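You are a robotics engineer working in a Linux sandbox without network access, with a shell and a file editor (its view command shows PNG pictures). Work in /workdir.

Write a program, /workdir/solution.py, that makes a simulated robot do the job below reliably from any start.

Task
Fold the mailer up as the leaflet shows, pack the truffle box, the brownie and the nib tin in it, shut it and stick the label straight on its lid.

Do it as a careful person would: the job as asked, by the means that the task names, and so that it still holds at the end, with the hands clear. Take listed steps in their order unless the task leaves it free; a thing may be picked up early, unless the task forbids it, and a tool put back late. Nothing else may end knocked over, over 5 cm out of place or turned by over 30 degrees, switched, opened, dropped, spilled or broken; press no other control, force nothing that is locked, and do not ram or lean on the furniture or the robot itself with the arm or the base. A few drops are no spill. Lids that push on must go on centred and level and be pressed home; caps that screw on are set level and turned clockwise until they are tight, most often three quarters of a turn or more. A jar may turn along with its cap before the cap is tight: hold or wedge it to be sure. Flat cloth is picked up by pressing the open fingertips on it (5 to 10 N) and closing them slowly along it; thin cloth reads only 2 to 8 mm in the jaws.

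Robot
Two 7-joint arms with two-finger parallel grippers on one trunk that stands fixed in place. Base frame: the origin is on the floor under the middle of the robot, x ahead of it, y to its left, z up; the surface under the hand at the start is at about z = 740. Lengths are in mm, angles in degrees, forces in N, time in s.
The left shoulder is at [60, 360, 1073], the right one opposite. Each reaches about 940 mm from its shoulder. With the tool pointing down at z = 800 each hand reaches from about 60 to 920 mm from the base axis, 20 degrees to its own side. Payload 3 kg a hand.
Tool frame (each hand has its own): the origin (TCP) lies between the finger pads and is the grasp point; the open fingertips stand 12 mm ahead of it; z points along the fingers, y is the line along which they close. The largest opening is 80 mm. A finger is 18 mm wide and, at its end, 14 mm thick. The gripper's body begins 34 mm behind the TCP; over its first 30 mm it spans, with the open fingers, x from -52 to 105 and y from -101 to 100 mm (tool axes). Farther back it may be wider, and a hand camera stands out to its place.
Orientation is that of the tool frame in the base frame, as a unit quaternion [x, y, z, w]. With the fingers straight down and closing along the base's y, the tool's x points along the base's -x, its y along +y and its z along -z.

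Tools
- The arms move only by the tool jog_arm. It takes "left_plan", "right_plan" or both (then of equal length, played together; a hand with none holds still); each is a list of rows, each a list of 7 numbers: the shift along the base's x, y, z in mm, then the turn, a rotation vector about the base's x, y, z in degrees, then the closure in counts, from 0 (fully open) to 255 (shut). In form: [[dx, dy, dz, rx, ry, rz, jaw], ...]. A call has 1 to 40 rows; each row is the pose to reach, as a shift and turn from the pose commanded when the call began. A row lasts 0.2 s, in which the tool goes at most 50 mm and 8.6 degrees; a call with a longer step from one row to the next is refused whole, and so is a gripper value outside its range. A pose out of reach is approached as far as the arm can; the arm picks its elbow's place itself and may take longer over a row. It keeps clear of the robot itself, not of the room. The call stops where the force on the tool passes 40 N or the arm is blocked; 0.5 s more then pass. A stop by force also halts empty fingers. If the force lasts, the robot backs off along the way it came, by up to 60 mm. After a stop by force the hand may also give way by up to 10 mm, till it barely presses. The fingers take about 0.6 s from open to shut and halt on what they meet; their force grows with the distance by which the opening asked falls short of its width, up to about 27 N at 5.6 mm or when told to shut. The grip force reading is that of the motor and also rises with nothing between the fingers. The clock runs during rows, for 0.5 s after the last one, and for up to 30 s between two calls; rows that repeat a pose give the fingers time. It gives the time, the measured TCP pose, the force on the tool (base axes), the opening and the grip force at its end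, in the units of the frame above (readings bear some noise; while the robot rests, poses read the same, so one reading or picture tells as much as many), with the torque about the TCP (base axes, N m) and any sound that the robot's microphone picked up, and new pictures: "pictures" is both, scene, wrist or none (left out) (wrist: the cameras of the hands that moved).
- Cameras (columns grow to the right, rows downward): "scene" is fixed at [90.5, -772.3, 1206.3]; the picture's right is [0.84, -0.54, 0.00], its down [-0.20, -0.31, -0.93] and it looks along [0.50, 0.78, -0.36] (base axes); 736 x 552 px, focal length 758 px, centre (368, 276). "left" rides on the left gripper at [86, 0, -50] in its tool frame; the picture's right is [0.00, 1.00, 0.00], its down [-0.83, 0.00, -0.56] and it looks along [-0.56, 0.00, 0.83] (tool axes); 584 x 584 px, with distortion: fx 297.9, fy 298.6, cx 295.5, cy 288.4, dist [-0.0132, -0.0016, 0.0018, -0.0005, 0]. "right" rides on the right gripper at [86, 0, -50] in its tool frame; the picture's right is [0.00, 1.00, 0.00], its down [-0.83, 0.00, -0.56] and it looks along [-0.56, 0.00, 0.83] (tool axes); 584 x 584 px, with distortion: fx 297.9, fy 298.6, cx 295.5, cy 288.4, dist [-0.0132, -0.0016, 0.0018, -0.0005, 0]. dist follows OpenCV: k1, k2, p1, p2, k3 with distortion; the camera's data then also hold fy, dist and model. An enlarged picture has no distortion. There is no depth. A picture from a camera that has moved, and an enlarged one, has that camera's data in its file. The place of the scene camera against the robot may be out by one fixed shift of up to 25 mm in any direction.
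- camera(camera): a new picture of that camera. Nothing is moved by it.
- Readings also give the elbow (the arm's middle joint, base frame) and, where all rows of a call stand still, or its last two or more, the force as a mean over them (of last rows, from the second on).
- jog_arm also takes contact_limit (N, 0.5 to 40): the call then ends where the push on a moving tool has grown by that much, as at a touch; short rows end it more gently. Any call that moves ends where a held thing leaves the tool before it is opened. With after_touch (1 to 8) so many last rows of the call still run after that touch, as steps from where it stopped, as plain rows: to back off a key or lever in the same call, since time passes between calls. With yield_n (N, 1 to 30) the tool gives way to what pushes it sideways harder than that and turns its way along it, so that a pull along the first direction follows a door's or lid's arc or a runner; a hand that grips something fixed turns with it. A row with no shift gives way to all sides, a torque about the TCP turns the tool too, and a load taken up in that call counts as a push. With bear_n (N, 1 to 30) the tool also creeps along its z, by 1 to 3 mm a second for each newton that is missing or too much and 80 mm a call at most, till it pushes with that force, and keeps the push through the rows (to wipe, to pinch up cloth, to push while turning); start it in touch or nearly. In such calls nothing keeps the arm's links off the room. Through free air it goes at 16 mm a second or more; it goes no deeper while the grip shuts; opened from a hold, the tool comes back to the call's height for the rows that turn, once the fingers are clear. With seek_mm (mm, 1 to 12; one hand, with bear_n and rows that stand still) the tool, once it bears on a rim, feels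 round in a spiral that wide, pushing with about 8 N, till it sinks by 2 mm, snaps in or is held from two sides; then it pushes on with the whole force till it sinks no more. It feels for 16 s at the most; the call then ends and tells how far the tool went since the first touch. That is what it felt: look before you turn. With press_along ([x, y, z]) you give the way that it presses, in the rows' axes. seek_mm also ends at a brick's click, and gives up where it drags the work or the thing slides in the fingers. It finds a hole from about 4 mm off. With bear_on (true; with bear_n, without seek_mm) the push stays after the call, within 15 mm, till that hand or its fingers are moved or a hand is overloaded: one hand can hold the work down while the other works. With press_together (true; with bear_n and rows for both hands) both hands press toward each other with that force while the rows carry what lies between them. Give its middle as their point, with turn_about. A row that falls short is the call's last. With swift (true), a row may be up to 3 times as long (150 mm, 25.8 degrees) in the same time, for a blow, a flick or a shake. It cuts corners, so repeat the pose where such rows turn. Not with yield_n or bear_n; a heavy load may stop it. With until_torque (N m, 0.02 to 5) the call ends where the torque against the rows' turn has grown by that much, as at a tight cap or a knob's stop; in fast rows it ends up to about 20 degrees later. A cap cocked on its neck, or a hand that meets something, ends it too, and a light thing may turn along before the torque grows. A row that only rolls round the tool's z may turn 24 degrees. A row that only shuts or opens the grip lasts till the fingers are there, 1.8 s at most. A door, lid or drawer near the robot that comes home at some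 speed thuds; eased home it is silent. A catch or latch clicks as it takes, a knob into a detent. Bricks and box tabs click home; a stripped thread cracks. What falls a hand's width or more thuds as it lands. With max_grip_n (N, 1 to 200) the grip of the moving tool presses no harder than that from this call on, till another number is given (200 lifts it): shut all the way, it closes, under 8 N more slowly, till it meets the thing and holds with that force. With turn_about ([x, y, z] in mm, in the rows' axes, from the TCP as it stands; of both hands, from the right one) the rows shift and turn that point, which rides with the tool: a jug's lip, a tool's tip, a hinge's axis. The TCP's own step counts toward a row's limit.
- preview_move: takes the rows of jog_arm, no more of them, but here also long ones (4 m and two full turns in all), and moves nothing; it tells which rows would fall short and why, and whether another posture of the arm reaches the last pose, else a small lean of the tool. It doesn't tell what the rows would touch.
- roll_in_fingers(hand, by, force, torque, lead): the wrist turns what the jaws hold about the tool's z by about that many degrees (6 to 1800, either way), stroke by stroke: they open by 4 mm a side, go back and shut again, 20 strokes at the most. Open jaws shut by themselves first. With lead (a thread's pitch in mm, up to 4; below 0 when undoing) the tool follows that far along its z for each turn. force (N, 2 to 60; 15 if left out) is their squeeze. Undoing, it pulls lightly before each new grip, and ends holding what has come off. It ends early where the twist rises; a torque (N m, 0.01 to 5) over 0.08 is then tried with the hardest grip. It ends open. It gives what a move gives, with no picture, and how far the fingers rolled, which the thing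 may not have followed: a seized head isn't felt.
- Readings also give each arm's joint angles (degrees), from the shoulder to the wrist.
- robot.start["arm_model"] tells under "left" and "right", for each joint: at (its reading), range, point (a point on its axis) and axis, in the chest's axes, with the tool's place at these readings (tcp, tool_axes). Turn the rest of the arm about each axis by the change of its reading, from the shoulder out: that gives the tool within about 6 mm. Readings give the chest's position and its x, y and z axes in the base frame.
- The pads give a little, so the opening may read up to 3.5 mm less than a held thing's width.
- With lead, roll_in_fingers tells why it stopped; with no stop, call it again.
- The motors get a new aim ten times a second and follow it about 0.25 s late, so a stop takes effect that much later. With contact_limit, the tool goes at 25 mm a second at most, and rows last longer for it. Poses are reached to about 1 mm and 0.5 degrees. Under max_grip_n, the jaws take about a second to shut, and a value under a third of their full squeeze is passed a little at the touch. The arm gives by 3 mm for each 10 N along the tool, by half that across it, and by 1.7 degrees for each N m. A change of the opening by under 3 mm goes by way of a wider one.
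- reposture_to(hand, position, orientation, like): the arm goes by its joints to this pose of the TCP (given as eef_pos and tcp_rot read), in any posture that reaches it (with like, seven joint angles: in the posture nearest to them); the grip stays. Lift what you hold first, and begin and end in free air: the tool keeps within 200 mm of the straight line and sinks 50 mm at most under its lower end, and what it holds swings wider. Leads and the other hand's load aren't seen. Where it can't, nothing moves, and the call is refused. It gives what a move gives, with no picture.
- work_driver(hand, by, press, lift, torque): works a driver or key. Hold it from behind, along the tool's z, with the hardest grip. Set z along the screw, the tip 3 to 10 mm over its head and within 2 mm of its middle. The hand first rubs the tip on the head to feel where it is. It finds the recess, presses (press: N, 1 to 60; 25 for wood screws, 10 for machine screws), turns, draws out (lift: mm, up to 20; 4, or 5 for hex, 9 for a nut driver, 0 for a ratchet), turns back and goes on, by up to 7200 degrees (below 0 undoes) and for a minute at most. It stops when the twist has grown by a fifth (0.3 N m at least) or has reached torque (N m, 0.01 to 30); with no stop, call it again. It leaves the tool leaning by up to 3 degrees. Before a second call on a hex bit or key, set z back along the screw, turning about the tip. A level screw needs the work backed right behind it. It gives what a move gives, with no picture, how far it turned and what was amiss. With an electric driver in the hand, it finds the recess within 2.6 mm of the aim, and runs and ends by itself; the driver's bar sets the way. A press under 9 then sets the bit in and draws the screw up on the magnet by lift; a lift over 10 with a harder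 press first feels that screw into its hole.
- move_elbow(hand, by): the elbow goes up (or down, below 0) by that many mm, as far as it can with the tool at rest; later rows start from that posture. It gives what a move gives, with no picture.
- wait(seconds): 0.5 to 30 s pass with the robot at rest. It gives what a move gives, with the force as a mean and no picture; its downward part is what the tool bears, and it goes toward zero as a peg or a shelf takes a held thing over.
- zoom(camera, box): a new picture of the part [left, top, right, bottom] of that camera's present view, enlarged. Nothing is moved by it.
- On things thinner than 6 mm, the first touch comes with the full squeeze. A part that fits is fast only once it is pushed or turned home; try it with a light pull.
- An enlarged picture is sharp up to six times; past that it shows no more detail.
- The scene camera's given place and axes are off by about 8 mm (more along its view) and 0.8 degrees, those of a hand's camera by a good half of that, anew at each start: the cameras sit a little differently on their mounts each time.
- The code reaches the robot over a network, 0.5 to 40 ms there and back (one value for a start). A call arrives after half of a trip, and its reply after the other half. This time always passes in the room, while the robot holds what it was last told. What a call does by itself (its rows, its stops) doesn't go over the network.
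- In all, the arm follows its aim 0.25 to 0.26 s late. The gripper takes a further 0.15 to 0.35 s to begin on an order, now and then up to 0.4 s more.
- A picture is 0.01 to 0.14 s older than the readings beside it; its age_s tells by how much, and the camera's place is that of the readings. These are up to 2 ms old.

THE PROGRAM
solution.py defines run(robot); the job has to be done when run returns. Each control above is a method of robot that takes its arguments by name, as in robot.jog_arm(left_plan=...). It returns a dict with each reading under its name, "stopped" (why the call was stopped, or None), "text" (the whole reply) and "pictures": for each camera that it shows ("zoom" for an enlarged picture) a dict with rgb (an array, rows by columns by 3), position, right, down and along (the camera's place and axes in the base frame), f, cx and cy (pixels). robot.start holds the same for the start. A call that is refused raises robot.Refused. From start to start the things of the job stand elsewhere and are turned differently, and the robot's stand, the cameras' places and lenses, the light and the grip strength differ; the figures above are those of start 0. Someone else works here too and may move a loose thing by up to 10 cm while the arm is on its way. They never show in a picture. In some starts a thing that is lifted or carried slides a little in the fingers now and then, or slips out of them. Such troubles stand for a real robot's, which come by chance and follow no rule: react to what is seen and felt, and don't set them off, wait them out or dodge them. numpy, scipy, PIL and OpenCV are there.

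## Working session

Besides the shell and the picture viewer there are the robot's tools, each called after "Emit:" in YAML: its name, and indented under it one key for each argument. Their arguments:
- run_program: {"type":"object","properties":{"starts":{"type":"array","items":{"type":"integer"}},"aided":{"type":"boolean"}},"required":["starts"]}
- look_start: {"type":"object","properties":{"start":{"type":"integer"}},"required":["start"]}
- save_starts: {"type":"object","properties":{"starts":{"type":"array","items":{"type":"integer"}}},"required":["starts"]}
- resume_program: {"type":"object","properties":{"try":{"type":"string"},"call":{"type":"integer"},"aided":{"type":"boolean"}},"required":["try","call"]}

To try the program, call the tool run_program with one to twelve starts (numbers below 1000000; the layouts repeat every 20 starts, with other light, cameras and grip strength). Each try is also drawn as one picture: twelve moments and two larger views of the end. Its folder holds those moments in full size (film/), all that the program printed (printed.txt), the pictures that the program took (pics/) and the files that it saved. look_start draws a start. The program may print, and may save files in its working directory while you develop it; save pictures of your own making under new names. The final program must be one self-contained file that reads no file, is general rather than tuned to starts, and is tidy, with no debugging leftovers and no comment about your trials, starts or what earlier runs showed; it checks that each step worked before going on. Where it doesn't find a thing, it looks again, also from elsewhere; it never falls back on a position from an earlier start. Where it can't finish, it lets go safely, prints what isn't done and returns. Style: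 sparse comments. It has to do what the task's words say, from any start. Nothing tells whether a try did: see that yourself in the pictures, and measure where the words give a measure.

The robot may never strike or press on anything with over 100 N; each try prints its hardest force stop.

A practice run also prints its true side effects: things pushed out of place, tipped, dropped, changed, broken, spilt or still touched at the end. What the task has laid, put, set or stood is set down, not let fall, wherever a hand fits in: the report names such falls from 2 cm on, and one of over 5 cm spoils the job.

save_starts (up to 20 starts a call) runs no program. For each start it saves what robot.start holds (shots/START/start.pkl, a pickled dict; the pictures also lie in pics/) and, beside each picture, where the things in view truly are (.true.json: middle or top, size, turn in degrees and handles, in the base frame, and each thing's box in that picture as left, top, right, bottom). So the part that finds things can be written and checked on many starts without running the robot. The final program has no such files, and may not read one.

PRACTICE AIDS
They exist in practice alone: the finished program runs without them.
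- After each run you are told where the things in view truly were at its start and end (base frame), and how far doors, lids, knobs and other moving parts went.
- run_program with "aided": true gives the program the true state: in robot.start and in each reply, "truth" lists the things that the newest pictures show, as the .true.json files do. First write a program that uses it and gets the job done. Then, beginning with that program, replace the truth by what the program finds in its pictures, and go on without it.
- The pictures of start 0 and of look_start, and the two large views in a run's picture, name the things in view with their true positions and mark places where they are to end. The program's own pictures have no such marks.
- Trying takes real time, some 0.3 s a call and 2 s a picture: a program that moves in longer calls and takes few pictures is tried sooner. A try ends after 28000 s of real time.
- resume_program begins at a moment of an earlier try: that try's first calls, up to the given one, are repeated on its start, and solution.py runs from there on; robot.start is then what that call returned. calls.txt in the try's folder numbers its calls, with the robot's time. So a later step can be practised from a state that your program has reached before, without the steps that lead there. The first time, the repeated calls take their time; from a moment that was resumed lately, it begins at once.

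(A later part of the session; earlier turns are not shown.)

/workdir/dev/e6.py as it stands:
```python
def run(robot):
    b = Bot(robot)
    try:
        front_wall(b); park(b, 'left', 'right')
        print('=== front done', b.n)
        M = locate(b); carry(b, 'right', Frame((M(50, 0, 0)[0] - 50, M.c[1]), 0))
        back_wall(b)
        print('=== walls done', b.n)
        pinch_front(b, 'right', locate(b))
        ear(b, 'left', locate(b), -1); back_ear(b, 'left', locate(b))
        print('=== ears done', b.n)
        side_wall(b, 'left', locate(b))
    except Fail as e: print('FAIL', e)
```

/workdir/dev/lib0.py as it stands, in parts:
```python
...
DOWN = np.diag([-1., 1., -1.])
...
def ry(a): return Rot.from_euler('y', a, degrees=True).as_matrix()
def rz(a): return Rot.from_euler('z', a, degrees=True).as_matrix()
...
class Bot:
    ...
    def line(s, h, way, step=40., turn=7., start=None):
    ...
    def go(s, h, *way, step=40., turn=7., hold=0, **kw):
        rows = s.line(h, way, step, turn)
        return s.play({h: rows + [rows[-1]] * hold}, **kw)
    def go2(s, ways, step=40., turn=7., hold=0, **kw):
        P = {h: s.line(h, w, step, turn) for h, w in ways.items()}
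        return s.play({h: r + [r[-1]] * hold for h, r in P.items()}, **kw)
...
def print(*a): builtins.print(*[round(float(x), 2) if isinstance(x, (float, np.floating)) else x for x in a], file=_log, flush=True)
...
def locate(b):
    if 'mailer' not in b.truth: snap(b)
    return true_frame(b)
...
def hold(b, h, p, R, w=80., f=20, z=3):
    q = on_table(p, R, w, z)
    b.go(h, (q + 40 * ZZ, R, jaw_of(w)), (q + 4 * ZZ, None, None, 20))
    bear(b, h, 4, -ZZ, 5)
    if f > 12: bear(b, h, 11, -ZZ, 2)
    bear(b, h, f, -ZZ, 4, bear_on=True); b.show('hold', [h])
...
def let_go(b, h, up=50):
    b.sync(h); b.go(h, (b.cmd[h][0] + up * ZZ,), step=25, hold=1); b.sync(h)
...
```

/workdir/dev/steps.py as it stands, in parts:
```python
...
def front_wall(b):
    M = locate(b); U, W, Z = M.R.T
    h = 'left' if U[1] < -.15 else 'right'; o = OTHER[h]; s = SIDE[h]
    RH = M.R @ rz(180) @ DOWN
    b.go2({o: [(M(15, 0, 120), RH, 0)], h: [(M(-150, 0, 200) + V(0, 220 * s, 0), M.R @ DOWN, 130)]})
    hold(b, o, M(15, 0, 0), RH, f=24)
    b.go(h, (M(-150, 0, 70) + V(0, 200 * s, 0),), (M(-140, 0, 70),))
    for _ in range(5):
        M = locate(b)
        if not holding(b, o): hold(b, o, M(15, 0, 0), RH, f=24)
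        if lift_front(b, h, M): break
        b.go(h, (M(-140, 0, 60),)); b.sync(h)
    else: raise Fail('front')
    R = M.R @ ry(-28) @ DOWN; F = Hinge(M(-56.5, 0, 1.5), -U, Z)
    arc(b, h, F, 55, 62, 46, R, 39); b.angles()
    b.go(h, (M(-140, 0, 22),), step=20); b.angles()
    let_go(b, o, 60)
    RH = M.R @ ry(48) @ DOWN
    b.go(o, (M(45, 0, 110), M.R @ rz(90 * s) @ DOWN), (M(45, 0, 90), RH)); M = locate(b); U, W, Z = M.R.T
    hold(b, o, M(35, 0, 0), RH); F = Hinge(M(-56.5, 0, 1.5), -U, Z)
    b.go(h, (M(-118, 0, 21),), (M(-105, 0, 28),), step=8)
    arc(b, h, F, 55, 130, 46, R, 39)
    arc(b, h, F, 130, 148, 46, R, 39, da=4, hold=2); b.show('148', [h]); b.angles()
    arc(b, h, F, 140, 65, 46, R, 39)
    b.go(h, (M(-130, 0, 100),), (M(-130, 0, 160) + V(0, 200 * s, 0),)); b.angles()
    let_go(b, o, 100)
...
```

```bash
cd /workdir; cat runs/029_start19/log.txt | cut -c1-200 | head -24; grep -n "def front_wall" -A26 runs/029_start19/solution.py; cat runs/031_start19/log.txt | cut -c1-200 | head; cat runs/029_start19/calls.txt | head -30 | cut -c1-120
```

```text
[5] hold t=7.5 | l e=[0. 0. 0.] F=[-2.8  2.4 18.6] w=79.8
[9] edge t=15.2 | r e=[0. 0. 0.] F=[-3.5  1.2 -0.1] w=38.9
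  !![12] stopped in row 3 (left hand): the force on the tool passed its limit at 40 N (the readings are 
lift False [[-7.4, 0.8, 5.1], [-0.7, 0.6, 0.0]]
      (506, 11, 741, -96, 0)
[17] hold t=25.0 | l e=[0. 0. 0.] F=[-3.8  3.4 21.1] w=79.8
[21] edge t=29.7 | r e=[0. 0. 0.] F=[-3.9  0.1  2.7] w=39.0
lift True [[-8.6, 0.7, 4.9], [-3.5, -3.1, 10.6], [-6.3, -1.3, 17.2], [-2.9, -2.1, 32.3]]
     bWall=4 fWall=32 (509, 10, 745, -96, 4)
[28] 146 t=40.8 | r e=[-1.7  0.9  3.3] F=[-6.3 -1.2  4.8] w=39.0
     fWall=142 lfEar=-13 rfEar=-13 (510, 10, 741, -96, 0)
     fWall=73 (510, 10, 741, -96, 0)
  !![31] short left [548.2   3.9 857.7] [ -3.5   1.4 -10.3] [0.1 0.3 0.1] [-0.2 -0.4  0.1] [20.7, 55.8, 14.0, 68.3, 8.4, 100.1, 25.4]
=== front done 32
[33] pinched t=56.6 | r e=[1.5 1.1 1.1] F=[0.7 1.  1.8] w=2.7
     fWall=73 (501, -1, 742, -90, 0)
[42] hold t=71.8 | l e=[0. 0. 0.] F=[-3.6  4.3 19.2] w=79.8
     fWall=73 (501, -1, 741, -90, 0)
[47] edge t=78.4 | r e=[0. 0. 0.] F=[ 3.8 -0.9 -0.2] w=0.0
lift True [(4, 5.8, 0.8), (9, 6.1, 0.1), (15, 5.9, 0.8), (22, 6.7, 1.1), (29, 4.3, 2.0), (35, 4.8, 1.4)]
     bWall=26 fWall=73 Lid=13 rLidWing=10 (501, -1, 741, -91, 0)
     bWall=5 fWall=73 Lid=-2 (501, -1, 741, -91, 0)
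[59] edge t=92.5 | r e=[0. 0. 0.] F=[-0.1 -0.5 -0.6] w=0.0
lift True [(12, 6.1, 1.0), (20, 5.1, 0.6), (29, 4.7, 0.8), (38, 5.0, 1.5), (48, 4.3, 2.6), (58, 4.1, 2.2)]
199:def front_wall(b):
200-    M = locate(b); U, W, Z = M.R.T
201-    h = 'left' if U[1] < -.15 else 'right'; o = OTHER[h]; s = SIDE[h]
202-    RH = M.R @ ry(48) @ DOWN
203-    b.go2({o: [(M(35, 0, 120), RH, 0)], h: [(M(-135, 0, 200) + V(0, 220 * s, 0), M.R @ DOWN, 130)]})
204-    hold(b, o, M(35, 0, 0), RH)
205-    b.go(h, (M(-135, 0, 70) + V(0, 200 * s, 0),), (M(-135, 0, 70),))
206-    for _ in range(5):
207-        M = locate(b)
208-        if not holding(b, o): hold(b, o, M(35, 0, 0), RH)
209-        if lift_front(b, h, M): break
210-        b.go(h, (M(-140, 0, 60),)); b.sync(h)
211-    else: raise Fail('front')
212-    M = locate(b); U, W, Z = M.R.T
213-    R = M.R @ ry(-28) @ DOWN; F = Hinge(M(-56.5, 0, 1.5), -U, Z)
214-    arc(b, h, F, 60, 130, 46, R, 39)
215-    arc(b, h, F, 130, 146, 46, R, 39, da=5, hold=1); b.show('146', [h]); b.angles()
216-    arc(b, h, F, 140, 65, 46, R, 39)
217-    b.go(h, (M(-130, 0, 100),), (M(-130, 0, 160) + V(0, 200 * s, 0),)); b.angles()
218-    let_go(b, o, 100)
219-def park(b, *hands):
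220-    b.go2({h: [(V(430, 260 * SIDE[h], 980), DOWN, 0)] for h in hands}, hold=1)
221-def carry(b, h, T):
222-    M = locate(b); s = SIDE[h]; Q = rz(-90 * s) @ DOWN
223-    b.go(h, (M(-59, 0, 130), M.R @ Q, jaw_of(56)), (M(-59, 0, 42),), (M(-56.5, 0, 42), None, 255, 2), hold=3); b.show('pinched', [h])
224-    b.go(h, (M(-56.5, 0, 45),), (T(-56.5, 0, 45), T.R @ Q), (T(-56.5, 0, 42),), step=15, turn=4, hold=1)
225-    b.go(h, (None, None, jaw_of(40)), hold=2); b.go(h, (T(-56.5, 0, 130),)); b.angles()
[5] hold t=11.9 | l e=[0. 0. 0.] F=[-5.6  5.1 22.7] w=79.7
  !![6] short right [363.8  26.6 810. ] [  -7.1 -126.     0.8] [-0.2 -0.1  0.2] [-0.3  0.4  1.2] [34.2, 9.9, 6.0, 156.2, -5.0, 14.0, 50.9]
FAIL short
1 2.4 s jog_arm
2 3.7 s jog_arm
3 5.2 s jog_arm
4 6.1 s jog_arm
5 7.5 s jog_arm
6 10.5 s jog_arm
7 11.8 s jog_arm
8 13.5 s jog_arm
9 15.2 s jog_arm
10 16.1 s jog_arm
11 17.6 s jog_arm
12 19.2 s jog_arm
13 19.9 s jog_arm
14 21.2 s jog_arm
15 22.8 s jog_arm
16 23.7 s jog_arm
17 25.0 s jog_arm
18 26.1 s jog_arm
19 27.1 s jog_arm
20 28.0 s jog_arm
21 29.7 s jog_arm
22 30.6 s jog_arm
23 32.4 s jog_arm
24 33.5 s jog_arm
25 34.6 s jog_arm
26 35.7 s jog_arm
27 39.1 s jog_arm
28 40.8 s jog_arm
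29 43.5 s jog_arm
30 47.9 s jog_arm
```

```bash
cd /workdir/dev; python3 - <<'E'
s=open('steps.py').read()
s=s.replace("""    RH = M.R @ rz(180) @ DOWN
    b.go2({o: [(M(15, 0, 120), RH, 0)],""","""    RH = M.R @ ry(48) @ DOWN
    b.go2({o: [(M(0, -30 * s, 120), RH, 0)],""")
s=s.replace("hold(b, o, M(15, 0, 0), RH, f=24)","hold(b, o, M(0, -30 * s, 0), RH, f=22)")
s=s.replace("""    let_go(b, o, 60)
    RH = M.R @ ry(48) @ DOWN
    b.go(o, (M(45, 0, 110), M.R @ rz(90 * s) @ DOWN), (M(45, 0, 90), RH)); M = locate(b); U, W, Z = M.R.T
""","""    let_go(b, o, 20); M = locate(b); U, W, Z = M.R.T
""")
open('steps.py','w').write(s)
E
cat lib0.py steps.py e6.py > ../solution.py
```

```text
(no output)
```

Emit:
run_program:
  starts: [19,15]
  aided: true

```text
start 19: the program ran to its end; ended at 206 s after 133 calls; force stops 1, the hardest at 40 N; side effects: post box front is still touched; picture: runs/032_start19/film.png
truly, at the start (base frame, mm): mailer middle [503.0, 12.0, 741.0], turned -96.0 degrees; truffle box middle [825.0, 437.0, 770.0], turned -135.0 degrees; mailer inside top [507.0, 11.0, 743.0], turned -96.0 degrees; brownie middle [765.0, 377.0, 761.0], turned -132.0 degrees; nib tin middle [706.0, 319.0, 763.0], turned -45.0 degrees; label middle [711.0, -360.0, 815.0], turned -76.0 degrees; mailer right outer wall middle [489.0, -116.0, 741.0], turned to -0.0 degrees (shut 90.0, open 0.0); mailer right wall top middle [485.0, -150.0, 741.0], turned to 0.0 degrees (shut 90.0, open 0.0); mailer right front ear middle [405.0, -98.0, 741.0], turned to -0.0 degrees (shut 90.0, open 0.0); mailer right back ear middle [575.0, -117.0, 741.0], turned to 0.0 degrees (shut 90.0, open 0.0); mailer right inner wall middle [481.0, -183.0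, 741.0], turned to 0.0 degrees (shut 90.0, open 0.0); mailer front wall middle [417.0, 21.0, 741.0], turned to 0.0 degrees (shut 90.0, open 0.0); mailer back wall middle [590.0, 2.0, 741.0], turned to -0.0 degrees (shut 90.0, open 0.0); mailer left inner wall middle [524.0, 207.0, 741.0], turned to 0.0 degrees (shut 90.0, open 0.0); mailer left wall top middle [521.0, 174.0, 741.0], turned to 0.0 degrees (shut 90.0, open 0.0); mailer right lid wing middle [663.0, -116.0, 741.0], turned to 0.0 degrees (shut 90.0, open 0.0)
truly, at the end (base frame, mm): mailer middle [513.0, 9.0, 741.0], turned -91.0 degrees; truffle box middle [825.0, 437.0, 770.0], turned -135.0 degrees; mailer inside top [517.0, 9.0, 743.0], turned -91.0 degrees; brownie middle [765.0, 377.0, 761.0], turned -132.0 degrees; nib tin middle [706.0, 319.0, 763.0], turned -45.0 degrees; label middle [711.0, -360.0, 815.0], turned -76.0 degrees; mailer front wall middle [456.0, 10.0, 772.0], turned to 89.8 degrees (shut 90.0, open 0.0); mailer right front ear middle [453.0, -110.0, 771.0], turned to -3.3 degrees (shut 90.0, open 0.0); mailer right outer wall middle [511.0, -120.0, 742.0], turned to 0.2 degrees (shut 90.0, open 0.0); mailer right wall top middle [510.0, -154.0, 742.0], turned to 0.0 degrees (shut 90.0, open 0.0); mailer back wall middle [594.0, 8.0, 760.0], turned to 37.1 degrees (shut 90.0, open 0.0); mailer left inner wall middle [516.0, 205.0, 743.0], turned to 0.8 degrees (shut 90.0, open 0.0); mailer left front ear middle [482.0, 104.0, 771.0], turned to 90.9 degrees (shut 90.0, open 0.0); mailer right back ear middle [590.0, -112.0, 759.0], turned to 0.0 degrees (shut 90.0, open 0.0); mailer left wall top middle [515.0, 172.0, 742.0], turned to 0.8 degrees (shut 90.0, open 0.0); mailer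 right inner wall middle [510.0, -187.0, 742.0], turned to 0.0 degrees (shut 90.0, open 0.0)
truly, parts that move: mailer right outer wall turns from 90 (shut) to 0 (open) degrees: -0 at the start, -0 to 0.3 on the way, 0.2 at the end; mailer right wall top turns from 90 (shut) to 0 (open) degrees: 0 at the start, 0 to 0 on the way, 0 at the end; mailer right front ear turns from 90 (shut) to 0 (open) degrees: -0 at the start, -16.8 to -0 on the way, -3.3 at the end; mailer right back ear turns from 90 (shut) to 0 (open) degrees: 0 at the start, 0 to 0 on the way, 0 at the end; mailer right inner wall turns from 90 (shut) to 0 (open) degrees: 0 at the start, 0 to 0 on the way, 0 at the end; mailer front wall turns from 90 (shut) to 0 (open) degrees: 0 at the start, 0 to 142.8 on the way, 89.8 at the end; mailer back wall turns from 90 (shut) to 0 (open) degrees: -0 at the start, -0 to 109.1 on the way, 37.1 at the end; mailer left inner wall turns from 90 (shut) to 0 (open) degrees: 0 at the start, -0.6 to 5.6 on the way, 0.8 at the end

start 15: the program ran to its end; ended at 185 s after 110 calls; force stops 5, the hardest at 58 N; side effects: post box front is still touched; picture: runs/032_start15/film.png
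truly, at the start (base frame, mm): mailer middle [459.0, 24.0, 741.0], turned -83.0 degrees; truffle box middle [510.0, 375.0, 770.0], turned -30.0 degrees; mailer inside top [463.0, 25.0, 743.0], turned -83.0 degrees; brownie middle [584.0, 333.0, 761.0], turned -27.0 degrees; nib tin middle [656.0, 293.0, 763.0], turned 60.0 degrees; label middle [556.0, -289.0, 815.0], turned -116.0 degrees; small beech board middle [584.0, 333.0, 746.0], turned 60.0 degrees; mailer right lid wing middle [644.0, -62.0, 741.0], turned to 0.0 degrees (shut 90.0, open 0.0); mailer right back ear middle [559.0, -84.0, 741.0], turned to 0.0 degrees (shut 90.0, open 0.0); label feeder middle [595.0, -308.0, 777.0], turned -116.0 degrees; mailer right wall top middle [479.0, -137.0, 741.0], turned to 0.0 degrees (shut 90.0, open 0.0); mailer right inner wall middle [484.0, -170.0, 741.0], turned to 0.0 degrees (shut 90.0, open 0.0); mailer right outer wall middle [475.0, -104.0, 741.0], turned to -0.0 degrees (shut 90.0, open 0.0); mailer left inner wall middle [434.0, 219.0, 741.0], turned to 0.0 degrees (shut 90.0, open 0.0); mailer lid middle [630.0, 46.0, 741.0], turned to -0.0 degrees (shut 90.0, open 0.0); mailer back wall middle [545.0, 35.0, 741.0], turned to -0.0 degrees (shut 90.0, open 0.0)
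truly, at the end (base frame, mm): mailer middle [474.0, 24.0, 742.0], turned -91.0 degrees; truffle box middle [510.0, 375.0, 770.0], turned -30.0 degrees; mailer inside top [478.0, 24.0, 743.0], turned -91.0 degrees; brownie middle [596.0, 337.0, 761.0], turned -15.0 degrees; nib tin middle [655.0, 292.0, 763.0], turned 60.0 degrees; label middle [556.0, -289.0, 815.0], turned -116.0 degrees; mailer front wall middle [417.0, 25.0, 772.0], turned to 89.6 degrees (shut 90.0, open 0.0); mailer right front ear middle [413.0, -95.0, 771.0], turned to -3.9 degrees (shut 90.0, open 0.0); mailer right outer wall middle [471.0, -105.0, 742.0], turned to 0.1 degrees (shut 90.0, open 0.0); mailer right wall top middle [471.0, -139.0, 742.0], turned to -0.0 degrees (shut 90.0, open 0.0); mailer left front ear middle [444.0, 119.0, 771.0], turned to 90.4 degrees (shut 90.0, open 0.0); mailer left inner wall middle [478.0, 220.0, 742.0], turned to -0.0 degrees (shut 90.0, open 0.0); mailer back wall middle [561.0, 22.0, 747.0], turned to 10.3 degrees (shut 90.0, open 0.0); mailer left wall top middle [477.0, 187.0, 742.0], turned to -0.0 degrees (shut 90.0, open 0.0); mailer right inner wall middle [470.0, -172.0, 742.0], turned to -0.0 degrees (shut 90.0, open 0.0); mailer right back ear middle [557.0, -97.0, 747.0], turned to 0.1 degrees (shut 90.0, open 0.0)
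truly, parts that move: mailer right lid wing turns from 90 (shut) to 0 (open) degrees: 0 at the start, 0 to 9.4 on the way, 1.2 at the end; mailer right back ear turns from 90 (shut) to 0 (open) degrees: 0 at the start, 0 to 0.1 on the way, 0.1 at the end; mailer right wall top turns from 90 (shut) to 0 (open) degrees: 0 at the start, -0.1 to 0 on the way, -0 at the end; mailer right inner wall turns from 90 (shut) to 0 (open) degrees: 0 at the start, 0 to 0 on the way, -0 at the end; mailer right outer wall turns from 90 (shut) to 0 (open) degrees: -0 at the start, -0 to 0.6 on the way, 0.1 at the end; mailer left inner wall turns from 90 (shut) to 0 (open) degrees: 0 at the start, 0 to 0 on the way, -0 at the end; mailer lid turns from 90 (shut) to 0 (open) degrees: -0 at the start, -1.8 to 26.6 on the way, 8.4 at the end; mailer back wall turns from 90 (shut) to 0 (open) degrees: -0 at the start, -0 to 35.1 on the way, 10.3 at the end
```

```bash
cd /workdir; cut -c1-170 runs/032_start19/log.txt; echo; cut -c1-170 runs/032_start15/log.txt | head -60
```

```text
[5] hold t=7.5 | l e=[0. 0. 0.] F=[-3.   1.3 19.7] w=79.8
  !![12] stopped in row 2 (left hand): the force on the tool passed its limit at 40 N (the readings are 
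[17] hold t=22.8 | l e=[0. 0. 0.] F=[-3.9  3.5 21.8] w=79.8
lift False [[-5.7, -0.2, 2.0], [-5.4, -1.9, 10.5], [0.2, 0.6, 0.0]]
      (509, 11, 741, -96, 0)
lift False [[-6.7, 0.9, 0.6], [-7.2, -2.3, 9.6], [0.9, 0.5, 0.0]]
      (511, 10, 741, -95, 0)
lift True [[-10.2, 1.0, 5.1], [-5.0, -2.0, 15.8], [-7.8, -0.5, 27.4], [-3.6, -1.7, 42.1]]
     fWall=42 (513, 10, 741, -94, 0)
     fWall=60 (513, 10, 741, -94, 0)
     fWall=27 (513, 10, 741, -94, 0)
  !![46] short left [512.5  39.4 777.4] [ -5.1   2.4 -10.6] [ 0.   0.5 -0. ] [-0.1 -0.3 -0.7] [19.1, 54.6, 12.9, 83.6, 7.8, 87.1, 21.2]
[50] hold t=62.0 | l e=[0. 0. 0.] F=[-4.9  2.6 19.8] w=79.8
[53] 148 t=68.4 | r e=[-0.4  0.4  3.4] F=[-7.2 -4.   6.5] w=39.0
     fWall=143 lfEar=-17 rfEar=-17 (514, 10, 741, -94, 0)
     fWall=74 lfEar=-3 rfEar=-3 (514, 10, 741, -94, 0)
=== front done 57
[58] pinched t=84.2 | r e=[1.2 0.7 1. ] F=[0.8 0.7 1.1] w=2.4
     fWall=74 lfEar=-3 rfEar=-3 (515, 10, 742, -90, 0)
[67] hold t=97.7 | l e=[0. 0. 0.] F=[-2.9  2.9 19.9] w=79.7
     fWall=74 lfEar=-3 rfEar=-3 (515, 10, 741, -90, 0)
lift True [(4, 5.5, 1.0), (9, 6.6, 1.0), (15, 6.3, 0.7), (22, 5.8, 0.2), (29, 3.5, 0.2), (35, 4.5, 0.6)]
     bWall=26 fWall=74 lfEar=-3 Lid=13 rLidWing=9 (514, 10, 741, -91, 0)
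     bWall=5 fWall=74 lfEar=-3 Lid=-2 rfEar=-3 (514, 10, 741, -91, 0)
lift True [(12, 5.6, 1.7), (20, 5.1, -0.5), (29, 4.9, -0.5), (38, 4.0, -0.5), (48, 2.3, -0.5), (58, 3.7, -0.5)]
     bWall=47 fWall=74 lfEar=-3 Lid=14 rLidWing=8 (514, 9, 741, -91, 0)
[88] 114 t=125.3 | l e=[-0.6 -0.8  0.1] F=[-2.6  1.7 20.8] w=79.8 | r e=[-0.7  1.3 -2.2] F=[ 5.7 -0.8 -0.2] w=0.2
     bWall=109 fWall=74 lfEar=-3 Lid=4 rLidWing=14 TuckFlap=-7 (514, 9, 741, -91, 0)
     bWall=48 fWall=74 lfEar=-3 rfEar=-3 (514, 9, 741, -91, 0)
  !![92] short left [477.8 229.7 900. ] [-0.2  0.8 -9.3] [0.1 0.1 0.4] [-0.9  0.5  0.1] [7.3, -1.2, 7.5, 157.5, -21.9, 10.0, 36.1]
=== walls done 92
[95] pinch t=139.3 | r e=[0. 0. 0.] F=[-2.2 -1.1 10.8] w=2.7
     bWall=45 fWall=90 lfEar=-3 rfEar=-3 (511, 9, 741, -91, 0)
[97] ear in t=147.8 | l e=[ 0.1  0.9 -0.1] F=[ 1.1 -0.3  0.6] w=36.2
     bWall=45 fWall=90 lfEar=146 rfEar=-3 (513, 8, 741, -91, 0)
[98] ear flat t=148.9 | l e=[0.5 1.  0.7] F=[ 1.4 -1.1  2.5] w=4.6
     bWall=45 fWall=90 lfEar=172 rfEar=-3 (512, 9, 741, -91, 0)
     bWall=45 fWall=90 lfEar=92 rfEar=-3 (512, 9, 741, -91, 0)
[101] behind t=154.6 | l e=[ 0.3  0.6 -0.8] F=[0.1 1.  0.4] w=0.0
     bWall=45 fWall=90 rfEar=-3 (512, 9, 741, -91, 0)
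[102] back ear 1 t=157.1 | l e=[0.6 0.9 0.8] F=[ 1.3  0.8 -0.1] w=0.0
     bWall=64 fWall=90 lbEar=73 lfEar=92 rfEar=-3 (511, 10, 742, -90, 0)
     bWall=48 fWall=90 lbEar=34 rfEar=-3 (511, 10, 741, -90, 0)
[105] back ear 2 t=168.2 | l e=[-0.2  0.8  0.6] F=[-0.3  1.   0.2] w=47.6
     bWall=34 fWall=90 lbEar=150 lfEar=92 rfEar=-3 (512, 8, 741, -91, 0)
     fWall=90 lbEar=77 lfEar=92 rfEar=-3 (512, 8, 741, -91, 0)
=== ears done 106
lift True [(6, 2.1, 0.2), (14, 2.5, 0.3), (24, 0.3, 0.9), (36, 1.0, 2.6)]
     bWall=37 fWall=90 lfEar=92 rfEar=-3 (512, 9, 741, -91, 0)
     bWall=37 fWall=90 lfEar=92 rfEar=-3 (512, 9, 741, -91, 0)
lift True [(20, -0.2, 1.2), (32, 0.1, 2.6), (44, -0.8, 2.9), (56, 0.2, 2.2)]
     bWall=37 fWall=90 lbEar=77 lfEar=92 rfEar=-3 (512, 9, 741, -91, 0)
[124] up t=192.6 | l e=[ 0.7  0.5 -0.6] F=[-0.2 -0.4  0.3] w=47.8
     bWall=37 fWall=90 lbEar=77 lfEar=92 rfEar=-3 (512, 9, 741, -91, 0)
[126] over t=195.8 | l e=[-0.5  0.6 -0.9] F=[ 0.1  0.4 -0.1] w=47.8 | r e=[ 1.3 -0.2 -0.9] F=[-2.  -1.8 13.2] w=2.7
     bWall=37 fWall=90 lbEar=77 lfEar=92 rfEar=-3 (512, 9, 741, -91, 0)
[127] down t=197.7 | l e=[-0.3  0.5 -1.2] F=[-0.8  0.2  0.4] w=47.8 | r e=[ 1.3 -0.1 -0.9] F=[-0.7 -1.6 11. ] w=2.7
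     bWall=37 fWall=90 lbEar=77 lfEar=92 rfEar=-3 (512, 9, 741, -91, 0)
[128] shut 34 t=198.8 | l e=[ 0.6 -0.1 -0.1] F=[ 1.  -0.2 -0.1] w=33.8
     bWall=37 fWall=90 lbEar=77 lfEar=92 rfEar=-3 (513, 9, 741, -91, 0)
[129] shut 22 t=199.9 | l e=[ 0.4 -0.5  0.1] F=[-0.7 -0.5 -0.2] w=21.6
     bWall=37 fWall=90 lbEar=77 lfEar=92 rfEar=-3 (513, 9, 741, -91, 0)
[130] shut 12 t=201.0 | l e=[ 0.3 -1.1  0.2] F=[ 0.5 -0.2  0.7] w=11.8
     bWall=37 fWall=90 lbEar=77 lfEar=92 rfEar=-3 (513, 9, 741, -91, 0)
[131] shut 0 t=202.6 | l e=[0.2 0.4 0.4] F=[-0.7  1.5 -0.3] w=2.6
     bWall=37 fWall=90 lbEar=77 lfEar=91 rfEar=-3 (513, 9, 741, -91, 0)
[132] open t=204.3 | l e=[ 0.4 -0.3  0.4] F=[-0.8  0.6  0.6] w=24.8
     bWall=37 fWall=90 lbEar=77 lfEar=91 rfEar=-3 (513, 9, 741, -91, 0)
     bWall=37 fWall=90 lfEar=91 rfEar=-3 (513, 9, 741, -91, 0)

[5] hold t=7.7 | l e=[0. 0. 0.] F=[-5.2  3.3 22.9] w=80.1
lift True [[-6.4, 0.2, 4.5], [-5.8, -3.3, 14.3], [-7.3, -1.2, 24.5], [-7.1, -1.0, 24.5]]
     fWall=24 (463, 25, 741, -82, 0)
     fWall=56 (468, 25, 741, -82, 0)
     fWall=25 (468, 25, 741, -82, 0)
  !![17] short left [461.9  54.7 777.5] [-5.6  1.1 -8.3] [-0.1  0.3 -0.1] [-0.4  0.6 -0.1] [14.4, 44.5, 15.1, 104.2, 16.3, 73.5, 25.6]
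[21] hold t=28.4 | l e=[0. 0. 0.] F=[-3.5  3.8 20.5] w=80.0
[24] 148 t=35.1 | r e=[ 0.9 -0.1  2.8] F=[-7.3 -5.2  6.1] w=38.8
     fWall=143 lfEar=-17 rfEar=-17 (471, 26, 741, -82, 0)
     fWall=74 lfEar=-4 rfEar=-4 (471, 26, 741, -82, 0)
=== front done 28
[29] pinched t=54.8 | r e=[ 3.8 -0.   2. ] F=[-1.2 -0.2  5.9] w=2.5
     fWall=74 lfEar=-4 rfEar=-4 (475, 27, 742, -90, 0)
[38] hold t=68.7 | l e=[0. 0. 0.] F=[-1.7  4.6 18.4] w=79.7
     fWall=74 lfEar=-4 rfEar=-4 (475, 27, 741, -90, 0)
lift True [(4, 6.8, 0.7), (9, 5.0, 1.3), (15, 6.4, 0.2), (22, 5.9, 0.4), (29, 4.0, 0.1), (35, 4.6, 0.1)]
     bWall=26 fWall=74 lfEar=-4 Lid=14 rLidWing=9 (474, 26, 741, -91, 0)
     bWall=5 fWall=74 lfEar=-4 Lid=-2 (474, 26, 741, -91, 0)
lift True [(12, 5.0, -0.0), (20, 6.0, -0.8), (29, 5.8, -1.5), (38, 5.8, -1.7), (48, 5.0, -1.8), (58, 4.4, 0.2)]
     bWall=35 fWall=74 lfEar=-4 Lid=27 (473, 25, 741, -91, 0)
[61] 114 t=98.2 | l e=[-1.1 -1.1 -0.1] F=[-2.6  2.9 20.3] w=80.0 | r e=[-0.6  1.  -0.7] F=[0.1 1.  0.1] w=0.0
     bWall=8 fWall=74 lfEar=-4 rfEar=-4 (473, 25, 741, -91, 0)
     bWall=8 fWall=74 lfEar=-4 rfEar=-4 (473, 25, 741, -91, 0)
=== walls done 65
[68] pinch t=113.3 | r e=[0. 0. 0.] F=[-3.2 -1.8 14.4] w=2.4
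     bWall=10 fWall=90 lfEar=-4 rfEar=-4 (473, 25, 741, -91, 0)
[70] ear in t=121.8 | l e=[ 1.1 -0.1 -0.1] F=[0.9 0.1 0.8] w=36.1
     bWall=10 fWall=90 lfEar=144 rfEar=-4 (474, 24, 741, -91, 0)
[71] ear flat t=122.9 | l e=[ 0.4 -0.6  0.6] F=[ 0.7 -1.7  1.2] w=4.9
     bWall=10 fWall=90 lfEar=172 rfEar=-4 (474, 24, 741, -91, 0)
     bWall=10 fWall=90 lfEar=91 rfEar=-4 (474, 24, 741, -91, 0)
  !![74] stopped in row 8 (left hand): the force on the tool passed its limit at 40 N (the readings are 
[74] behind t=128.7 | l e=[0. 0. 0.] F=[0.7 0.1 0.3] w=7.2
     fWall=90 rfEar=-4 (474, 24, 742, -91, 0)
[75] back ear 1 t=131.6 | l e=[-0.9 -0.7  0.1] F=[ 1.3  0.1 -0.1] w=0.1
     fWall=90 lfEar=91 rfEar=-4 (474, 24, 742, -91, 0)
     fWall=90 lfEar=91 rfEar=-4 (474, 24, 742, -91, 0)
[78] back ear 2 t=143.3 | l e=[-1.2  0.9  0.4] F=[-1.2 -0.2 -0.8] w=47.9
     bWall=10 fWall=90 lfEar=91 rfEar=-4 (474, 24, 742, -91, 0)
     fWall=90 lfEar=91 rfEar=-4 (474, 24, 742, -91, 0)
=== ears done 79
  !![82] stopped in row 3 (left hand): the force on the tool passed its limit at 40 N (the readings are 
  !![83] short left [474.7 293.  752.7] [ 0.8 -0.5 10.8] [ 1.1 -0.1  0.2] [-7.3 -3.7 27.6] [-0.8, 21.8, 6.3, 148.9, -20.5, 10.0, 24.5]
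  !![84] stopped in row 2 (left hand): the force on the tool passed its limit at 58 N (the readings are 
  !![85] short left [474.7 293.  752.7] [ 1.4  0.7 11. ] [ 0.9 -0.2  0.4] [-7.9  1.2 30.7] [-1.4, 21.9, 6.7, 148.9, -20.0, 9.8, 23.9]
lift True [(6, 0.7, 1.9), (14, -0.3, 3.1), (24, 0.0, 2.2), (36, -0.2, 2.7)]
     bWall=10 fWall=90 lfEar=91 rfEar=-4 (474, 24, 742, -91, 0)
     bWall=10 fWall=90 lfEar=91 rfEar=-4 (474, 24, 742, -91, 0)
  !![92] stopped in row 3 (left hand): the force on the tool passed its limit at 40 N (the readings are 
  !![94] stopped in row 2 (left hand): the force on the tool passed its limit at 49 N (the readings are 
lift True [(20, -1.3, 2.5), (32, -0.1, 2.2), (44, -0.6, 2.1), (56, -0.4, 2.4)]
     bWall=10 fWall=90 lfEar=91 rfEar=-4 (474, 24, 742, -91, 0)
[101] up t=171.4 | l e=[ 1.2 -0.3 -0.7] F=[0.1 0.7 0.1] w=48.3
     bWall=10 fWall=90 lfEar=91 rfEar=-4 (474, 24, 742, -91, 0)
[103] over t=174.5 | l e=[-0.3  0.3 -1. ] F=[ 0.3 -0.7  0.4] w=48.3 | r e=[ 0.5 -0.2 -0.1] F=[-0.7 -0.1 -0.8] w=2.4
     bWall=10 fWall=90 lfEar=91 rfEar=-4 (474, 24, 742, -91, 0)
[104] down t=176.4 | l e=[ 0.7 -0.6  0.1] F=[ 0.5  0.2 -0.1] w=48.3 | r e=[ 0.5 -0.3 -0.1] F=[0.5 0.5 0.3] w=2.4
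     bWall=10 fWall=90 lfEar=91 rfEar=-4 (474, 24, 742, -91, 0)
[105] shut 34 t=177.5 | l e=[0.6 0.4 0.4] F=[-0.9  0.1 -0.2] w=34.1
     bWall=10 fWall=90 lfEar=91 rfEar=-4 (474, 24, 742, -91, 0)
```

View /workdir/runs/032_start19/film.png

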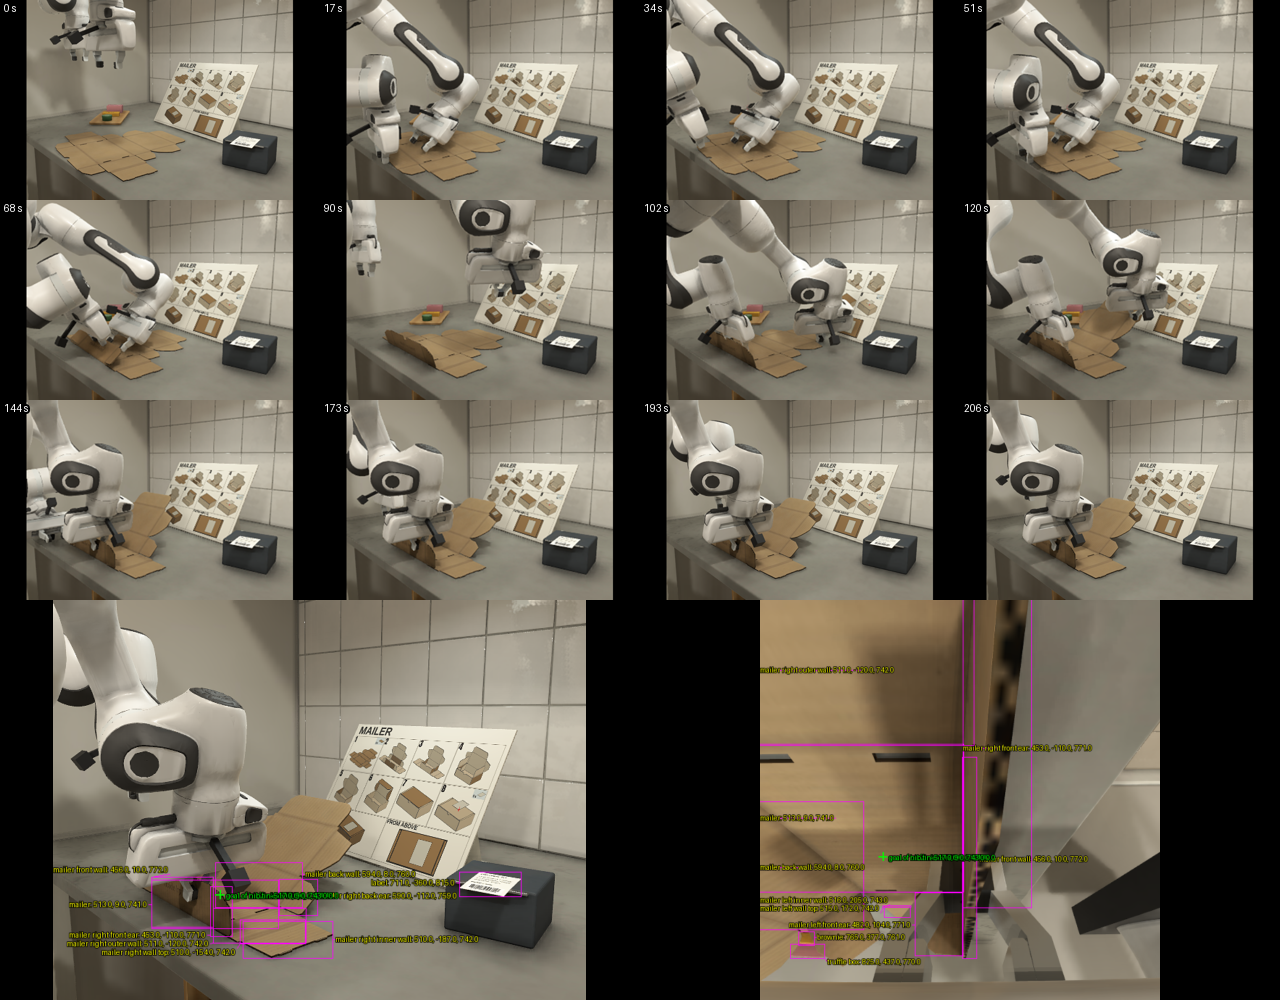

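```bash
cd /workdir
cat dev/lay.py | head -30; ls shots/0 shots/0/pics; python3 -c "
import json;d=json.load(open('shots/0/pics/000_scene.true.json'));print(type(d));print(str(d)[:900])"
```

```text
import json,glob,numpy as np
for k in range(20):
    T={}
    for f in glob.glob(f'/workdir/shots/{k}/pics/*.true.json'):
        for t in json.load(open(f))['things']: T[t['name']]=t
    m=T.get('mailer'); g=lambda n: (tuple(int(x) for x in T[n]['centre'][:2])+(int(T[n].get('yaw',0)),)) if n in T else None
    print(k,'M',(int(m['centre'][0]),int(m['centre'][1]),int(m['yaw']+90)) if m else None,'tin',g('nib tin'),'truf',g('truffle box'),'label',g('label'),'leaf',g('mailer leaflet'))
shots/0:
pics
start.pkl

shots/0/pics:
000_left.json
000_left.png
000_left.true.json
000_right.json
000_right.png
000_right.true.json
000_scene.json
000_scene.png
000_scene.true.json
<class 'dict'>
{'time_s': 0.0, 'things': [{'name': 'mailer', 'centre': [365.0, -91.0, 741.0], 'size': [196.0, 113.0, 3.0], 'yaw': -89.0, 'tilt': 0, 'foot_top_z': [740.0, 743.0], 'box': [174, 368, 346, 483]}, {'name': 'truffle box', 'centre': [608.0, 319.0, 770.0], 'size': [40.0, 76.0, 36.0], 'yaw': -20.0, 'tilt': 0, 'foot_top_z': [752.0, 788.0], 'box': [274, 232, 304, 268]}, {'name': 'mailer inside', 'top': [369.0, -91.0, 743.0], 'size': [152.0, 86.0], 'yaw': -89.0}, {'name': 'brownie', 'centre': [687.0, 290.0, 761.0], 'size': [34.0, 78.0, 18.0], 'yaw': -17.0, 'tilt': 0, 'foot_top_z': [752.0, 770.0], 'box': [325, 238, 354, 264]}, {'name': 'nib tin', 'centre': [765.0, 262.0, 763.0], 'size': [45.0, 45.0, 22.0], 'yaw': 70.0, 'tilt': 0, 'foot_top_z': [752.0, 774.0], 'box': [373, 236, 400, 257]}, {'name': 'label', 'centre': [544.0, -389.0, 815.0], 'size': [56.0, 80.0, 0.0], 'yaw': -118.0, 'tilt': 0, 'foot_t
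```

```bash
cd /workdir; cat > dev/plan.py <<'E'
import json,glob,numpy as np,cv2
ims=[]
def R(a): a=np.radians(a); return np.array([[np.cos(a),-np.sin(a)],[np.sin(a),np.cos(a)]])
half=[(-116.5,0),(-116.5,122),(-99,146),(-59,146),(-59,98),(-57,98),(-53,166),(-50,229),(50,229),(53,166),(57,98),(59,98),(59,146),(99,146),(114.5,122),(117,87),(137,119),(165,138),(201,138),(220,87),(227,81),(281,81),(281,0)]
out=np.array(half+[(u,-v) for u,v in half[::-1]])
for k in range(20):
    T={}
    for f in glob.glob(f'/workdir/shots/{k}/pics/*.true.json'):
        for t in json.load(open(f))['things']: T[t['name']]=t
    im=np.full((300,380,3),255,np.uint8)
    px=lambda P:np.int32(np.c_[190-P[:,1]/3,300-(P[:,0]-150)/3])
    for x in range(200,1100,100): cv2.line(im,*map(tuple,px(np.array([[x,-600],[x,600]]))),(225,225,225) if x!=500 else (160,160,160))
    for y in range(-500,600,100): cv2.line(im,*map(tuple,px(np.array([[0,y],[1100,y]]))),(225,225,225) if y else (160,160,160))
    def box(c,s,a,col): cv2.polylines(im,[px(np.array([[-1,-1],[1,-1],[1,1],[-1,1]])*np.array(s[:2])/2@R(a).T+c[:2])],True,col,2)
    for n,col in (('truffle box',(200,0,200)),('brownie',(0,200,220)),('nib tin',(0,150,0)),('label',(200,100,0)),('mailer leaflet',(0,0,200))):
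        if n in T: box(np.array(T[n]['centre']),T[n]['size'],T[n]['yaw'],col)
    if 'brownie' in T: box(np.array(T['brownie']['centre']),[140,260],T['nib tin']['yaw'] if 'nib tin' in T else T['brownie']['yaw']+90,(0,120,200))
    if 'label' in T: box(np.array(T['label']['centre'][:2])+R(T['label']['yaw'])@[0,43],[120,118],T['label']['yaw'],(0,0,0))
    m=T['mailer']; cv2.polylines(im,[px(out@R(m['yaw']+90).T+m['centre'][:2])],True,(40,80,140),1)
    cv2.putText(im,str(k),(5,20),0,.7,(0,0,0),2); cv2.rectangle(im,(0,0),(379,299),(0,0,0)); ims.append(im)
cv2.imwrite('/tmp/plan.png',np.vstack([np.hstack(ims[i*5:i*5+5]) for i in range(4)]))
E
python3 dev/plan.py
```

```text
(no output)
```

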